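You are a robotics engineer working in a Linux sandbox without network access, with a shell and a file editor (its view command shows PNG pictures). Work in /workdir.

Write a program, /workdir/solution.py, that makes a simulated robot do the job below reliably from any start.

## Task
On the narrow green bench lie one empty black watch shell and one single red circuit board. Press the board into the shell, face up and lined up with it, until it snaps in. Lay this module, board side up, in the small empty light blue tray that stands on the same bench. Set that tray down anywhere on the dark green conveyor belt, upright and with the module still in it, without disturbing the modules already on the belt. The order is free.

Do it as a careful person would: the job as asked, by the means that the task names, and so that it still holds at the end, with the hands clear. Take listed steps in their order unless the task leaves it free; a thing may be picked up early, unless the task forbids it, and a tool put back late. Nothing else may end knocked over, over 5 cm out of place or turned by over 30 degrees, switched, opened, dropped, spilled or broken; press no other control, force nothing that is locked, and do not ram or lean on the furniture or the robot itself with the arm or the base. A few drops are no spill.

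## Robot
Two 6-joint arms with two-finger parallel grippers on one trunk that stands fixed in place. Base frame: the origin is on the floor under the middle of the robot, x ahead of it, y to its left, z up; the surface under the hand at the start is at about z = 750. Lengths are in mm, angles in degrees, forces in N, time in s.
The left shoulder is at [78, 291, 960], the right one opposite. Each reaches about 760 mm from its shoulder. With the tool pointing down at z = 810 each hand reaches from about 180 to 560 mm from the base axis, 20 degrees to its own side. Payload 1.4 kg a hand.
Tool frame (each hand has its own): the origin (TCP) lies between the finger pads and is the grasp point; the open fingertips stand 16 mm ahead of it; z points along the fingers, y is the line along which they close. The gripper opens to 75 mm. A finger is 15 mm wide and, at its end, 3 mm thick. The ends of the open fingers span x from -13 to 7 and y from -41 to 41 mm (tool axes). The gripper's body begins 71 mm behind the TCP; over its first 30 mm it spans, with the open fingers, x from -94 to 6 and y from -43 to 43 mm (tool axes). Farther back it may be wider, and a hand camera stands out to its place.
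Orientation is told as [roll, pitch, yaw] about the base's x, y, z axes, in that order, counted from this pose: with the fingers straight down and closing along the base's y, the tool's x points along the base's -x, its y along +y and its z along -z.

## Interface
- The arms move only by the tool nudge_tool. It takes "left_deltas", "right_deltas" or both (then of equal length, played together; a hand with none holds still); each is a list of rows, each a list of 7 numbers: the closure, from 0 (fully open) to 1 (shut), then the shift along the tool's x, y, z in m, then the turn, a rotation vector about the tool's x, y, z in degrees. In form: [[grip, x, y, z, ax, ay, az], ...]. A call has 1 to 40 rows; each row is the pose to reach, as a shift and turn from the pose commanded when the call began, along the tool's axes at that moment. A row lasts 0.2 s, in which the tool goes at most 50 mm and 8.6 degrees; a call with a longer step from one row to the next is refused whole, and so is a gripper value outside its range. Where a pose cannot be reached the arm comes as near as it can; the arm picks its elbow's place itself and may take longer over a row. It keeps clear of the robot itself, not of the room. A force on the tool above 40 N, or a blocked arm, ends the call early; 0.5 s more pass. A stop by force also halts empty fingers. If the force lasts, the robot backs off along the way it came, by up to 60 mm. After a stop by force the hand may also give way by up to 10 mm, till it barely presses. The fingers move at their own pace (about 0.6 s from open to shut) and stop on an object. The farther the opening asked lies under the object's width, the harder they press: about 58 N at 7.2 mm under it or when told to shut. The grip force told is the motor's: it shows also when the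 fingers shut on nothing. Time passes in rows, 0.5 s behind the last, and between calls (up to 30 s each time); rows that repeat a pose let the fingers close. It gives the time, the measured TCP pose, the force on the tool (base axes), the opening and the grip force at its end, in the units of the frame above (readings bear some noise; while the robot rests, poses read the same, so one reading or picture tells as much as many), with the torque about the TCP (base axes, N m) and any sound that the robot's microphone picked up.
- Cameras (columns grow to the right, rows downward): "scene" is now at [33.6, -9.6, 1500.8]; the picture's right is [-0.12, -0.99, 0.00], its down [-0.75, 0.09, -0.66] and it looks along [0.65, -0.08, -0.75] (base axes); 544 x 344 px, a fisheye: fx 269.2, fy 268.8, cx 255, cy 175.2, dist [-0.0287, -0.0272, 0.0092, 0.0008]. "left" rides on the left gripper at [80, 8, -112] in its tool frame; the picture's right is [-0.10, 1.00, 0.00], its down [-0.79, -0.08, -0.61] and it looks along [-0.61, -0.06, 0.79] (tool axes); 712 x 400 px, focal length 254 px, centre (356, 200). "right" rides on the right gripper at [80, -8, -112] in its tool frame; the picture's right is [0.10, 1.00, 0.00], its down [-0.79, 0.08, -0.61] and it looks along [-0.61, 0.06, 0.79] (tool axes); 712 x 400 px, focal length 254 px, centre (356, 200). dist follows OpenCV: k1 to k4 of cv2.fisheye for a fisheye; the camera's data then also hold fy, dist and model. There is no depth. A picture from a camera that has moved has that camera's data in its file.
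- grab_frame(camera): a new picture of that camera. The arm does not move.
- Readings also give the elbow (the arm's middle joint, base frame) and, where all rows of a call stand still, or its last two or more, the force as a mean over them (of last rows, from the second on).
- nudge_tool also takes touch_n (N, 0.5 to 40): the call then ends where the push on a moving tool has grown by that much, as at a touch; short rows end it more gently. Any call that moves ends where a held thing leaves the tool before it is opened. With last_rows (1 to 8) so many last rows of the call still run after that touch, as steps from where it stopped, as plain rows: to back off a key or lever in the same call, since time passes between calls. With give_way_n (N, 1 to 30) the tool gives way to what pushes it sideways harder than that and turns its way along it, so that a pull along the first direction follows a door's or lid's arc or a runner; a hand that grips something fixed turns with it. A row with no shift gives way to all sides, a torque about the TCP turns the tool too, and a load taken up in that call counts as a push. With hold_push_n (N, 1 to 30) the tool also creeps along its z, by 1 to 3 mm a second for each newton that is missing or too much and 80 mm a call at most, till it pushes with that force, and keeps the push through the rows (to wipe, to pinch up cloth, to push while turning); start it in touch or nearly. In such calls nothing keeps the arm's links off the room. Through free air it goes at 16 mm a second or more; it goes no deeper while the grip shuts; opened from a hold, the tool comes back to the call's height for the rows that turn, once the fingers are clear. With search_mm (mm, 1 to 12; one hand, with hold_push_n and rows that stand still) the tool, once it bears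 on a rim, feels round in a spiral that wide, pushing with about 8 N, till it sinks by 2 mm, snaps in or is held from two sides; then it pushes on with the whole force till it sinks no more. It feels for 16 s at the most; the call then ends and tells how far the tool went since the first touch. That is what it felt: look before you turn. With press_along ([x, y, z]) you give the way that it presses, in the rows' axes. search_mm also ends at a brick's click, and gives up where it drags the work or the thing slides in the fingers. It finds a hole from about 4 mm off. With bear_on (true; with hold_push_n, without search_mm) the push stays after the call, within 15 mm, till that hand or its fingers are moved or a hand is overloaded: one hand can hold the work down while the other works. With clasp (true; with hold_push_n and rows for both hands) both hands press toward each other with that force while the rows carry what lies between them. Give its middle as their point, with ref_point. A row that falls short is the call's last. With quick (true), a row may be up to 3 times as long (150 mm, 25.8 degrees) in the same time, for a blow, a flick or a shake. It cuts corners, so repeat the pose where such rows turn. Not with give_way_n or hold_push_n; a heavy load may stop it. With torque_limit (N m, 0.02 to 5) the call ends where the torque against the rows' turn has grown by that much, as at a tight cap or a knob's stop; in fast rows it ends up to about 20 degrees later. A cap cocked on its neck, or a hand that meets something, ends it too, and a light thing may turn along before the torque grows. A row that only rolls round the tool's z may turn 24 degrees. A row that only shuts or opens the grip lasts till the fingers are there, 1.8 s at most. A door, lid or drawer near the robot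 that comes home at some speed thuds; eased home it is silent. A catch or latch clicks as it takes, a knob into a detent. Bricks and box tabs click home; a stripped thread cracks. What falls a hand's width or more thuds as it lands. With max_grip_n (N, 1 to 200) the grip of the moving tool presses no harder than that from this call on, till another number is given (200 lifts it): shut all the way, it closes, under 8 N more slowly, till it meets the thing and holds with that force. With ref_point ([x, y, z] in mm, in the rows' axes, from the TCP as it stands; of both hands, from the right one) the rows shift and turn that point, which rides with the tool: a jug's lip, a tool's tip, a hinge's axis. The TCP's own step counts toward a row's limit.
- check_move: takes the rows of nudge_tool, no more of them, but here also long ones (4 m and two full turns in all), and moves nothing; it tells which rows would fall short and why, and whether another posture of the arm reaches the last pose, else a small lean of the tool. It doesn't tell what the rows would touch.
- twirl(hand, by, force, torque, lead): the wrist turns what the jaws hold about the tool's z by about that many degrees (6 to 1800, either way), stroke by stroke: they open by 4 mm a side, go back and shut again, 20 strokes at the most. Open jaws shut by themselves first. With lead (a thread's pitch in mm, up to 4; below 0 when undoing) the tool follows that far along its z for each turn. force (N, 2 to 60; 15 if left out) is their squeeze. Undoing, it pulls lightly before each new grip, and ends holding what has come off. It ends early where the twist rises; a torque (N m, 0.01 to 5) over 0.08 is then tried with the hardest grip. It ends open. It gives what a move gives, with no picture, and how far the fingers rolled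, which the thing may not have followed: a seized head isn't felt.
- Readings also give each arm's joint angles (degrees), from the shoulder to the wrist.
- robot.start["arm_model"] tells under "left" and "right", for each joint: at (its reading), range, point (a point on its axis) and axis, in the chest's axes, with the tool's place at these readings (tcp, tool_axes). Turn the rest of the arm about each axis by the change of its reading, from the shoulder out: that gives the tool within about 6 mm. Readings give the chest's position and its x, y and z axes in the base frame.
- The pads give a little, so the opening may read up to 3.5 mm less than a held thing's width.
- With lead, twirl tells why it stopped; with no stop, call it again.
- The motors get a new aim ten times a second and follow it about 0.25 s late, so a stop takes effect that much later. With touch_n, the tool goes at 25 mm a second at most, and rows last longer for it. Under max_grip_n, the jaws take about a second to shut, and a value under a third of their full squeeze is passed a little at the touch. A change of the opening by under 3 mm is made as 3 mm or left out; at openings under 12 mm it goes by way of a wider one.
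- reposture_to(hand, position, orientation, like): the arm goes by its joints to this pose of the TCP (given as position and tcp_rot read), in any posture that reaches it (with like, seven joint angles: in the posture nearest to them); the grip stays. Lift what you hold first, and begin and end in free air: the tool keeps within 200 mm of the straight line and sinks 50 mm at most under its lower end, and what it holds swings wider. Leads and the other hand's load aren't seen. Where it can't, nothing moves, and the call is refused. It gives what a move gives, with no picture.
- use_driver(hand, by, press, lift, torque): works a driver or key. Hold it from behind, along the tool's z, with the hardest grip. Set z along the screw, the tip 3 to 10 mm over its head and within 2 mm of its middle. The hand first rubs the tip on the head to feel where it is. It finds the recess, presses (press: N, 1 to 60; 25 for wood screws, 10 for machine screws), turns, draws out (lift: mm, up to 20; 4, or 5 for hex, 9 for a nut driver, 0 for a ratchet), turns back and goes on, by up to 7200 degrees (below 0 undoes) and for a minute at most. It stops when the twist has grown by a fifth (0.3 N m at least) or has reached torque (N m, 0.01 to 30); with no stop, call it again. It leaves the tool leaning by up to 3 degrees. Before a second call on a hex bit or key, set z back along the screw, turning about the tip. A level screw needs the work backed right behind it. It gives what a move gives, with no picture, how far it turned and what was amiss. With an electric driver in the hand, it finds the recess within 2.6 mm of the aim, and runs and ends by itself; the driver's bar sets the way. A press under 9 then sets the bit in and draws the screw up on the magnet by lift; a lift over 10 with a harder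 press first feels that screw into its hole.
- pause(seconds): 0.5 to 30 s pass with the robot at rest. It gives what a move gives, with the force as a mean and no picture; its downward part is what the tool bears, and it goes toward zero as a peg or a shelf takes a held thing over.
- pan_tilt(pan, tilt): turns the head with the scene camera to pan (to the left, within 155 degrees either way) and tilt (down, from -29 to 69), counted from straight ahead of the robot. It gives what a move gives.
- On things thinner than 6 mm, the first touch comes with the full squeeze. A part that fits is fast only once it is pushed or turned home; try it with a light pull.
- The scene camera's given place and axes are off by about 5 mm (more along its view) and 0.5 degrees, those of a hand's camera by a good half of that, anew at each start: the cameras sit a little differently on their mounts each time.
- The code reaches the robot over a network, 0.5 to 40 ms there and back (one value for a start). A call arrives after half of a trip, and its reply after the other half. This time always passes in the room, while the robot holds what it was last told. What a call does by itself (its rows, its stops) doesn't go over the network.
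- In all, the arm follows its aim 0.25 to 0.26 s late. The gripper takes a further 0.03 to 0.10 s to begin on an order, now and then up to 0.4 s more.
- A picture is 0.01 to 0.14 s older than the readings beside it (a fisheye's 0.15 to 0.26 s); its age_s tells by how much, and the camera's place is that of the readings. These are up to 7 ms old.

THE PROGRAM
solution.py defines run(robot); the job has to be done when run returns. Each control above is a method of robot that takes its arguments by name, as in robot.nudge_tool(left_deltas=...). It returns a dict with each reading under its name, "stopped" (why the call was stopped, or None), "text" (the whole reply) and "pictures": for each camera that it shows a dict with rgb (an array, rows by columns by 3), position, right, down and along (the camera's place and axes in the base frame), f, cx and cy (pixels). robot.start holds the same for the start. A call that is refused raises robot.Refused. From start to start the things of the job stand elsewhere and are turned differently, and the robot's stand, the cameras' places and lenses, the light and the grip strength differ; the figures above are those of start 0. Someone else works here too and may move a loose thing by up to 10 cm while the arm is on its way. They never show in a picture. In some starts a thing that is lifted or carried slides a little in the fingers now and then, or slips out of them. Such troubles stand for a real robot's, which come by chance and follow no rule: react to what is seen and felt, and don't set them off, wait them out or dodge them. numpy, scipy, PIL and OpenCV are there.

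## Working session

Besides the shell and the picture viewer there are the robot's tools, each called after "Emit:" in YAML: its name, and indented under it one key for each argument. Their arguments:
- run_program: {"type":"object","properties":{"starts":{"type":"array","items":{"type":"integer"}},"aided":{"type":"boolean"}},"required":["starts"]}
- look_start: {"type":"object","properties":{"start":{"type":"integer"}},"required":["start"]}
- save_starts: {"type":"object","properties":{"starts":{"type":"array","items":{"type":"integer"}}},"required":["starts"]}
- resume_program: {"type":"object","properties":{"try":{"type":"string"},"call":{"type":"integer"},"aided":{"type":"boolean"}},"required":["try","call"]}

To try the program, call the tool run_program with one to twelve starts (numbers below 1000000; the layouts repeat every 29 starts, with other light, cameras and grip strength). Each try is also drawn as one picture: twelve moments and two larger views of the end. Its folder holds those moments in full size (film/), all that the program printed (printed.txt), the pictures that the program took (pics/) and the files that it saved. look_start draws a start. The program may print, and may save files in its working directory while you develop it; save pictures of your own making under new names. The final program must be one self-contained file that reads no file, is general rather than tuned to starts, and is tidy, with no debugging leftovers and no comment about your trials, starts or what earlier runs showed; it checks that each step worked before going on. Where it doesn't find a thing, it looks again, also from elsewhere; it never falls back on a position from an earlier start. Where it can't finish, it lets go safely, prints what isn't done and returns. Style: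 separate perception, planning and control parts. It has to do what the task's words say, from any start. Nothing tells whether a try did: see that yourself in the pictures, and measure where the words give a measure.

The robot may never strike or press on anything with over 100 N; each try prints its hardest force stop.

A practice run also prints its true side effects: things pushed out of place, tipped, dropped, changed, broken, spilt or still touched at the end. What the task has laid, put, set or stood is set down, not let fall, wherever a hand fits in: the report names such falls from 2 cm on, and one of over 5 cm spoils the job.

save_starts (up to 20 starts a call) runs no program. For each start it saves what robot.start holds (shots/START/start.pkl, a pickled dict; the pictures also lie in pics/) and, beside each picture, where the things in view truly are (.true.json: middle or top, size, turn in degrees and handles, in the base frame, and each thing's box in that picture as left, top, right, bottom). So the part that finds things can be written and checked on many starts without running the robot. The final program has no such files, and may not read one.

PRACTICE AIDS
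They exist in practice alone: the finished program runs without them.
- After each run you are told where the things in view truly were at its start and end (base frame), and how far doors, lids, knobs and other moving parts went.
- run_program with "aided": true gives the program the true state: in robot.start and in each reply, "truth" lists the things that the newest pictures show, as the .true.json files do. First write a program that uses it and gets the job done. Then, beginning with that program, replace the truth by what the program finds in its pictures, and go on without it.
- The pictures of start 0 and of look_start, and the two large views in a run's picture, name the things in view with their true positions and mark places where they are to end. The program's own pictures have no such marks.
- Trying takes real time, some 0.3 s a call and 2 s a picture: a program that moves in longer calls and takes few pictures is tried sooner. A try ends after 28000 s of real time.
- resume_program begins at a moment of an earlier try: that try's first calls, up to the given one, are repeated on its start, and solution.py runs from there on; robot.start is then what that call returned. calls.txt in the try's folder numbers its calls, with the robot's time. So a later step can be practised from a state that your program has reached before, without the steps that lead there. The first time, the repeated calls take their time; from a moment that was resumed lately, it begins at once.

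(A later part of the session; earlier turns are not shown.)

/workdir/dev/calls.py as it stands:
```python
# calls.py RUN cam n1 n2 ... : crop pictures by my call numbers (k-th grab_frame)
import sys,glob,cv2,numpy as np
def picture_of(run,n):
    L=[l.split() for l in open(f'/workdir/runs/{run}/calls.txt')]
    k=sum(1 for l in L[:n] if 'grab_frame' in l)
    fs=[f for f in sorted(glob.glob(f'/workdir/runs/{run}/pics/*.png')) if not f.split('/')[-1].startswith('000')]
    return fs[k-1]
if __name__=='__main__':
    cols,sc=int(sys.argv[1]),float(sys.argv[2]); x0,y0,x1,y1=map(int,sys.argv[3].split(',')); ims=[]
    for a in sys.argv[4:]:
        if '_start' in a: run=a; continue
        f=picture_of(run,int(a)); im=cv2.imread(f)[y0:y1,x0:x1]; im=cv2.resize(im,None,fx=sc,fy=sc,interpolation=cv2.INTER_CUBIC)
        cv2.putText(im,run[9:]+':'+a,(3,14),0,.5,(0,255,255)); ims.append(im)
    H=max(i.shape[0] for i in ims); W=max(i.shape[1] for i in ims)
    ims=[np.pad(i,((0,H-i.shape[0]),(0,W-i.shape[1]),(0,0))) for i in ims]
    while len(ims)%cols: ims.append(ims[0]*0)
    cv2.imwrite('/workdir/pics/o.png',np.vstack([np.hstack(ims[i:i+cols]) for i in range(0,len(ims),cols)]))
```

View /workdir/pics/o.png

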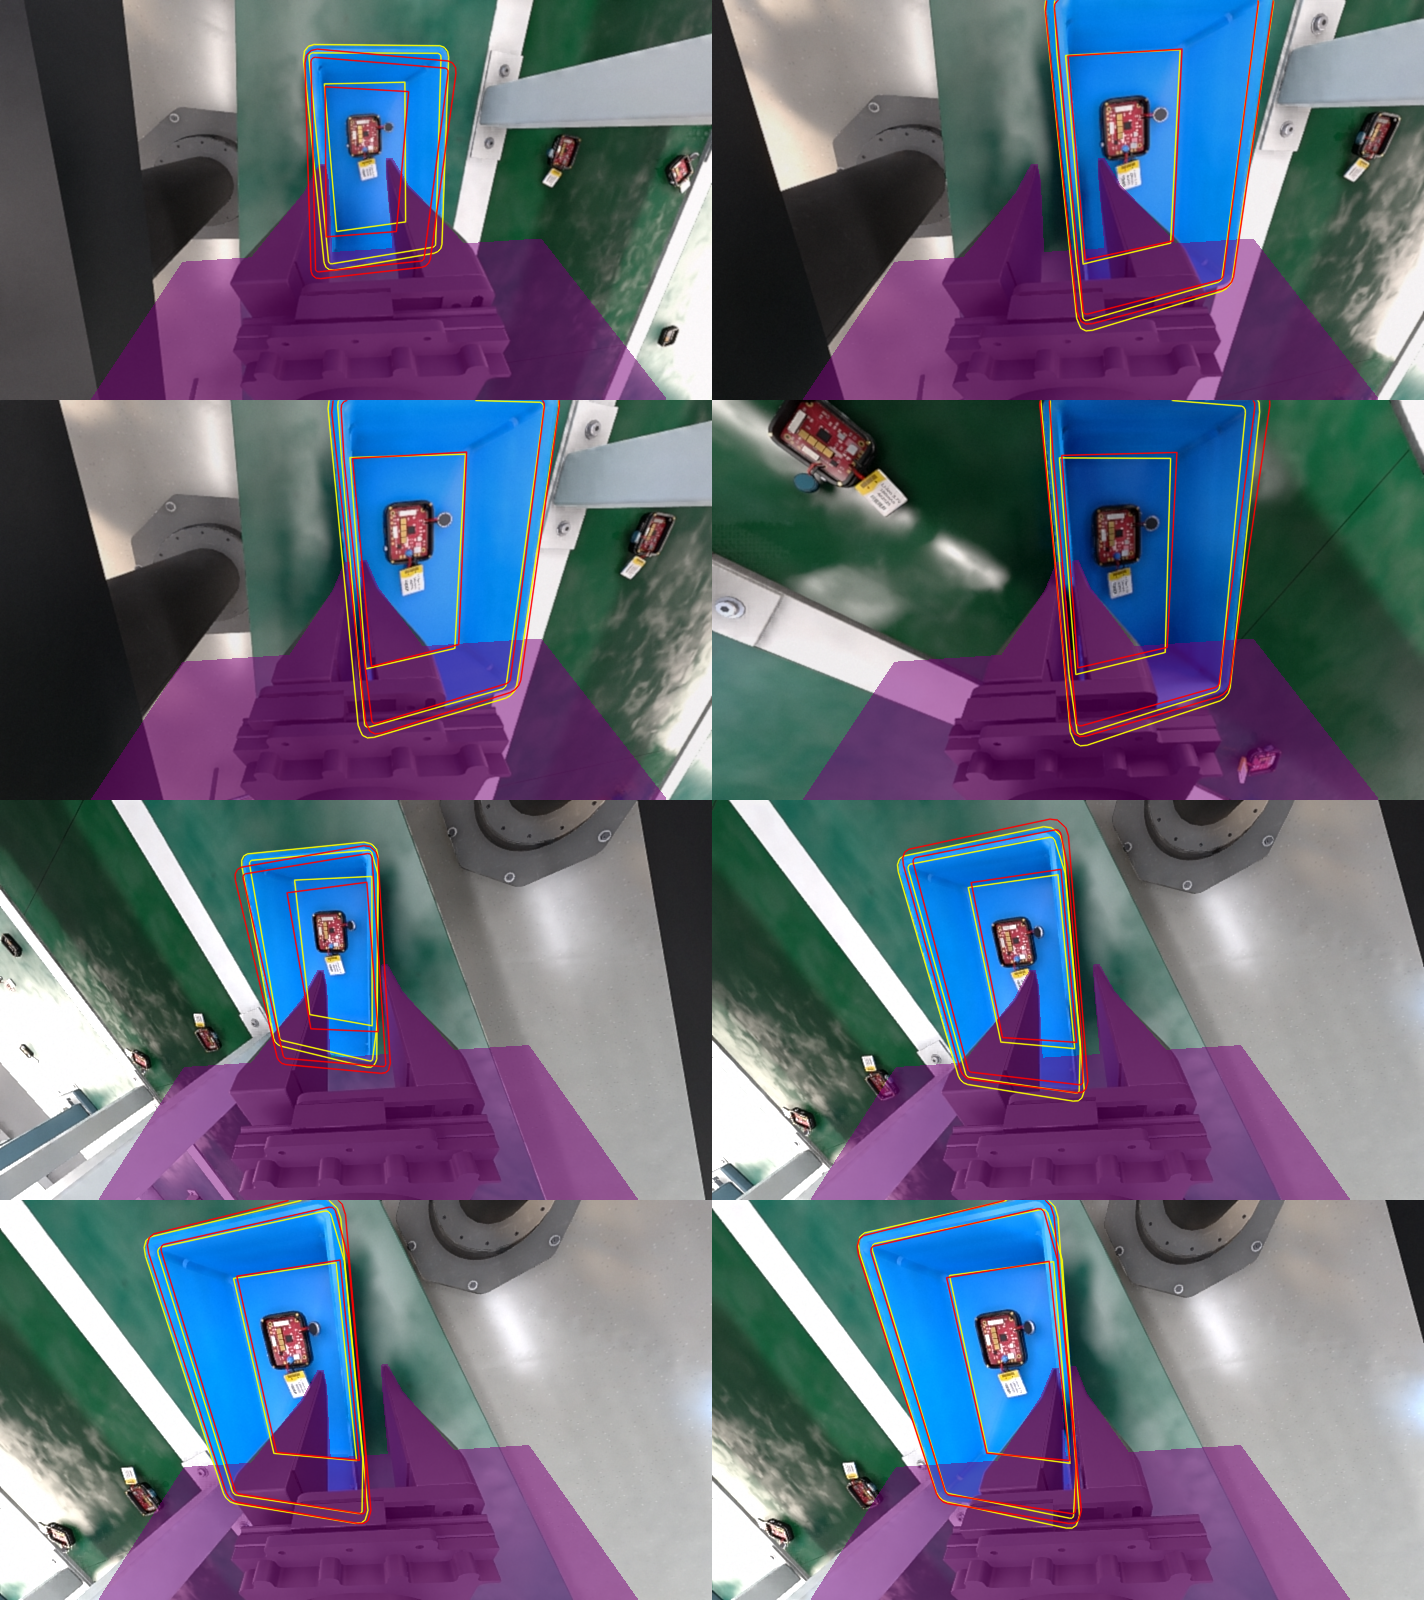

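```bash
cd /workdir; for s in 4 7 9; do echo == $s; sed -n '/>> .* insert/,/lay_in_tray/p' runs/021_start$s/trace.txt | grep -E "off|studs|release|>> .*(lower|press|carry|recover)" | sed 's/  */ /g; s/ray\[[^ ]* [^ ]* [^ ]* //' | cut -c1-100; done; python3 dev/calls.py 2 1.3 0,0,544,344 021_start0 6 54
```

```text
== 4
 studs 31 4 [ 0.2 0.5 -0.8 1. 0.2 0. ]
>> 31 t37 lower_into 
 off 35 [-0.75 1.61 16.93 0.08 -0.13 0.26] n3 up6.5
 off 37 [ 1.9 1.84 12.74 -0.09 -0.44 -0.14] n3 up3.1
 off 39 [ 1.03 0.84 12.24 -0.66 -0.02 0.05] n3 up4.8
 off 41 [ 0.37 -0.14 10.36 -1.04 0.38 -0.08] n2 up3.5
 off 43 [ 0.57 -0.22 9.67 -0.76 0.32 0.11] n2 up4.3
 off 45 [ 0.77 0.05 7.93 -0.76 0.25 0.43] n3 up3.4
 off 47 [-0.12 -0.21 7.44 -0.86 0.56 -0.22] n2 up3.0
 off 49 [-0.37 -0.13 5.62 -0.73 0.74 -0.31] n1 up3.9
 off 51 [-0.26 -0.39 2.13 -0.44 0.56 0.06] n3 up3.7
 off 53 [ 0.35 -0.1 1.98 -0.18 0.4 0.21] n3 up6.2
 off 55 [ 0.21 0.24 1.91 -0.68 0.93 0.18] n3 up8.1
 release board ule[363, -24, 755]/12/1 ard[375, -13, 758]/12/1
>> 58 t58 press ule[363, -24, 755]/12/1 ard[375, -13, 758]/12/1
 studs 64 2 [ 0.4 0.2 -1.2 -0. 0.3 -0. ]
 off 64 [-1.71 -0.28 5.37 -0.11 1.38 0.29] n2 up6.8
>> 64 t63 carry board right (333.2,-120.0,750.0 t0.0,0.0 y0.0) c0.51 ule[363, -24, 755]/12/0 ard[374
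 release board ule[361, -25, 755]/12/0 ard[348, -116, 757]/-2/2
 studs 111 4 [ 0.3 0.6 -0.9 1.3 -0.4 -0.1]
>> 111 t104 lower_into 
 off 115 [-0.62 1.33 16.21 -0.17 -0.45 0.01] n3 up3.0
 off 117 [ 0.37 0.81 14.21 -0.6 -0.73 0.14] n3 up3.9
 off 119 [-0.04 0.3 12.1 -1.24 -0.41 -0.08] n3 up3.7
 off 121 [ 0.39 0.46 11.25 -1.14 -0.54 -0.08] n3 up5.4
 off 123 [-0.07 -1.1 7.96 -1.54 -0.23 -0.15] n1 up4.2
 off 125 [ 0.93 -0.39 6.18 -1.02 -0.39 -0.03] n2 up3.1
 off 127 [-0.57 -0.4 4.12 -0.25 0.6 -0.44] n3 up0.5
 off 129 [ 0.08 0.06 4.27 0.25 1.52 -1.56] n4 up3.6
 off 131 [ 0.13 0.31 2.57 1.08 0.63 -1.34] n4 up5.4
 off 133 [-0.23 0.17 2.28 1.49 0.97 -0.39] n3 up7.8
 off 135 [-0.23 0.19 2.17 1.32 1.22 -0.54] n3 up8.9
 release board ule[366, -22, 755]/14/1 ard[377, -12, 758]/13/1
>> 138 t124 press ule[366, -22, 755]/14/1 ard[377, -12, 758]/13/1
 studs 144 2 [-0. 0. -0. 0. 0. -0.3]
 off 144 [-1.12 -0.16 3.72 -0.14 1.87 -0.16] n2 up5.4
== 7
 studs 76 4 [-0.1 0. 0.2 0.3 0.6 -0.2]
>> 76 t88 lower_into 
 off 80 [ 0.28 -1.2 15.18 0.19 -0.08 -0.23] n2 up2.1
 off 82 [-2.34 -1.2 11.59 0.33 1.09 -0.24] n1 up-0.1
 off 84 [ 0.33 -1.04 8.83 0.33 1.23 0.16] n2 up0.9
 off 86 [ 0.37 -0.11 8.49 0.46 1.33 0. ] n2 up1.0
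 off 88 [ 0.4 0.33 5.71 0.7 2.11 -0.3 ] n3 up0.5
 off 90 [-0.32 0.18 3.15 1.14 2.64 -0.14] n3 up1.3
 off 92 [-0.52 0.16 3.06 1.16 2.96 -0.14] n3 up3.9
 off 94 [-0.87 -0.06 3.46 1.1 3.59 0.17] n3 up6.3
 release board ule[255, -277, 755]/-5/1 ard[269, -271, 759]/-5/3
>> 97 t103 press ule[255, -277, 755]/-5/1 ard[269, -271, 759]/-5/3
 studs 103 3 [-0.6 1.6 -2.5 -1.9 -0. -1.3]
 off 103 [ 0.81 -1.66 5.63 -4.77 1.65 1.71] n3 up2.9
>> 103 t110 carry board right (311.1,-210.0,750.0 t0.0,0.0 y0.0) c0.50 ule[255, -277, 755]/-5/0 ard[
 release board ule[253, -279, 755]/-3/0 ard[325, -204, 758]/-5/1
 studs 150 4 [ 0. -0. -0.2 -0.1 0.5 0. ]
>> 150 t154 lower_into 
 off 154 [ 0.74 -1.23 14.9 -0.06 -0.04 -0.13] n2 up1.9
 off 156 [-1.6 -1.54 11.44 -0.04 1.04 -0.26] n1 up0.1
 off 158 [ 0.08 -0.8 8.12 0.47 0.81 0.19] n2 up1.2
 off 160 [ 0.12 -0.58 8.14 0.54 0.75 -0.22] n2 up1.3
 off 162 [ 0.17 -0.32 8.22 0.79 0.82 -0.05] n2 up1.1
 off 164 [ 0.61 0.19 6.89 0.91 1.43 -0.12] n2 up2.3
 off 166 [ 0.58 0.25 6.87 1.03 2.2 -0.1 ] n2 up4.2
 off 168 [0.57 0.28 6.82 0.91 3.13 0.07] n2 up5.6
 off 170 [0.46 0.29 7.18 0.89 4.73 0.07] n2 up6.3
 off 172 [ 0.4 0.25 7.93 0.48 5.82 -0.08] n2 up6.6
>> 173 t171 lower_into 
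 off 177 [-0.32 0.43 15.23 -0.12 0.1 0.12] n2 up0.8
 off 179 [ 2.37 0.32 11.46 -0.65 0.55 -0.22] n2 up0.4
 off 181 [-0.38 -0.26 8.6 -0.88 1.62 -0.08] n2 up0.3
 off 183 [-0.2 -0.27 5.66 -0.57 2.22 -0.16] n3 up0.8
 off 185 [-0.23 -0.38 2.79 -0.17 2.36 0.15] n3 up1.2
 off 187 [-0.2 -0.3 2.52 -0.17 2.54 0.17] n3 up3.4
 off 189 [-0.35 -0.24 2.27 -0.17 3.11 0.24] n3 up5.8
 release board ule[254, -279, 755]/-3/2 ard[267, -273, 758]/-3/3
>> 192 t183 press ule[254, -279, 755]/-3/2 ard[267, -273, 758]/-3/3
 studs 198 3 [-0.4 0.1 0.7 -1.2 -0.2 -1.8]
 off 198 [ 0.61 -1.21 4.15 -2.22 1.1 -0. ] n3 up1.5
== 9
>> 61 t66 recover ule[320, -88, 755]/27/0 ard[406, -180, 771]/89/2
 release board ule[320, -88, 755]/27/0 ard[399, -163, 754]/72/3
 studs 87 4 [ 0.2 0.6 -0.9 1.7 0.1 0.2]
>> 87 t97 lower_into 
 off 91 [-2.03 1.4 14.95 0. 0.3 0.47] n3 up4.3
 off 93 [-0.24 1.72 12.12 -0.06 -0.1 0.46] n3 up3.5
 off 95 [ 1.64 1.03 10.32 -0.56 -0.53 0.05] n3 up4.4
 off 97 [ 0.98 0.62 7.43 -0.7 0.49 0.02] n3 up2.5
 off 99 [ 1.09 -0.87 7.33 -1.51 0.5 -0.01] n2 up2.1
 off 101 [ 0.47 -0.58 7.16 -1.29 0.55 0.14] n2 up2.2
 off 103 [ 0.4 -0.43 7.12 -1.27 0.49 0.21] n2 up2.2
 off 105 [-0.08 -0.07 7.26 -1.14 0.64 -0.06] n2 up1.7
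 off 107 [-1.11 -0.34 5.67 -1.11 1.29 -0.01] n3 up3.0
>> 108 t113 lower_into 
 off 112 [-0.57 -1.27 17.65 0.35 0.16 0.27] n2 up5.4
 off 114 [ 1.46 -0.44 13.08 0.43 -0.07 0.09] n2 up2.4
 off 116 [ 0.73 0.21 12.21 0.6 0.59 0.14] n3 up3.1
 off 118 [-0.71 0.27 9.69 0.51 1.16 -0.3 ] n2 up2.7
 off 120 [ 1.73 0.59 7.9 1.15 0.65 -0.01] n3 up2.8
 off 122 [ 1.56 0.56 7.63 0.98 0.62 -0.02] n3 up2.3
 off 124 [ 0.33 0.29 7.14 1. 0.78 -0.05] n2 up1.4
 off 126 [-1.43 -1.19 7.31 0.57 1.26 0.1 ] n3 up3.6
>> 127 t126 lower_into 
 off 131 [ 0.41 -0.59 16.48 0.02 -0.4 -0.28] n2 up4.6
 off 133 [-1.26 -0.44 12.66 0.25 0.47 -0.1 ] n2 up2.3
 off 135 [-0.8 -0.34 10.26 0.2 0.55 -0.09] n2 up3.6
 off 137 [-0.28 -0.21 8.76 0.16 0.73 0.01] n2 up3.2
 off 139 [0.96 0.06 6.8 0.19 0.81 0.02] n2 up4.1
 off 141 [ 0.9 0.14 7.08 0.22 1.23 -0.07] n2 up5.6
 off 143 [0.85 0.18 6.91 0.04 1.61 0.22] n2 up6.6
 off 145 [ 0.8 0.14 7.33 -0.18 1.99 -0.1 ] n2 up7.9
 off 147 [ 0.76 0.15 7.37 -0.06 2.22 -0.08] n2 up9.0
 studs 150 4 [ 0.3 0.7 -1. 1.6 -0.6 -0.1]
>> 150 t143 lower_into 
 off 154 [-1.08 0.08 17.05 -0.26 -0.19 -0.22] n2 up4.6
 off 156 [-0.72 -0.05 13.87 -0.41 -0.04 0.09] n2 up3.9
 off 158 [ 0.9 -0.17 9.84 -0.32 -0.03 -0.02] n2 up3.4
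 off 160 [ 1.19 0.39 9.5 -0.11 0.02 0.03] n2 up3.4
 off 162 [ 0.78 0.35 8.93 -0.24 0.47 0.16] n2 up2.9
 off 164 [ 0.8 0.4 8.7 -0.22 0.47 0.14] n2 up2.7
 off 166 [ 0.24 -0.26 8.63 -0.66 0.53 -0.03] n2 up2.7
 off 168 [-1.11 -0.46 6.25 -0.6 0.79 0.29] n1 up2.7
>> 169 t158 lower_into 
 off 173 [-2.16 1.01 16.14 0.13 0.43 0.17] n3 up4.9
 off 175 [ 1.25 0.06 12.15 0.03 0.06 -0.48] n2 up2.5
 off 177 [ 2.28 0.5 11.45 0.07 0.24 -0.06] n3 up3.2
 off 179 [ 1.7 -0.12 9.51 0.04 0.54 -0.38] n2 up3.1
 off 181 [ 0.92 -0.85 9.19 0.04 1.08 0.27] n2 up2.9
 off 183 [ 0.14 -0.67 9.22 0.09 1.32 0.02] n2 up3.0
 off 185 [ 0.27 -0.71 8.76 0.1 1.34 -0.11] n2 up3.0
 off 187 [ 0.29 -0.7 8.68 0.13 1.35 -0.12] n2 up3.0
 off 189 [-0.69 -0.01 9.13 0.5 1.85 -0.16] n2 up3.2
 off 191 [-0.36 1.22 9.12 0.75 1.66 0.04] n3 up3.6
 off 193 [0.61 0.81 8.44 0.64 1.46 0.04] n3 up2.8
 off 195 [0.56 0.79 8.51 0.77 1.46 0.04] n3 up2.6
 off 197 [-0.36 -0.23 8.08 0.35 1.52 -0.12] n2 up2.0
 off 199 [-0.54 -0.14 3.77 0.68 1.65 0.28] n3 up1.3
 off 201 [0.18 0.16 2.03 0.53 1.43 0.28] n4 up4.2
 off 203 [0.22 0.13 1.92 0.44 1.41 0.3 ] n4 up6.3
 off 205 [0.08 0.04 2.43 0.57 1.83 0.2 ] n4 up8.5
 release board ule[319, -88, 755]/27/1 ard[328, -75, 758]/27/1
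>> 208 t184 press ule[319, -88, 755]/27/1 ard[328, -75, 758]/27/1
 studs 214 3 [-0.1 -0.1 -0.2 -0.1 0.2 -0. ]
 off 214 [-0.7 0.03 3.58 0.03 1.78 0.5 ] n3 up4.3
```

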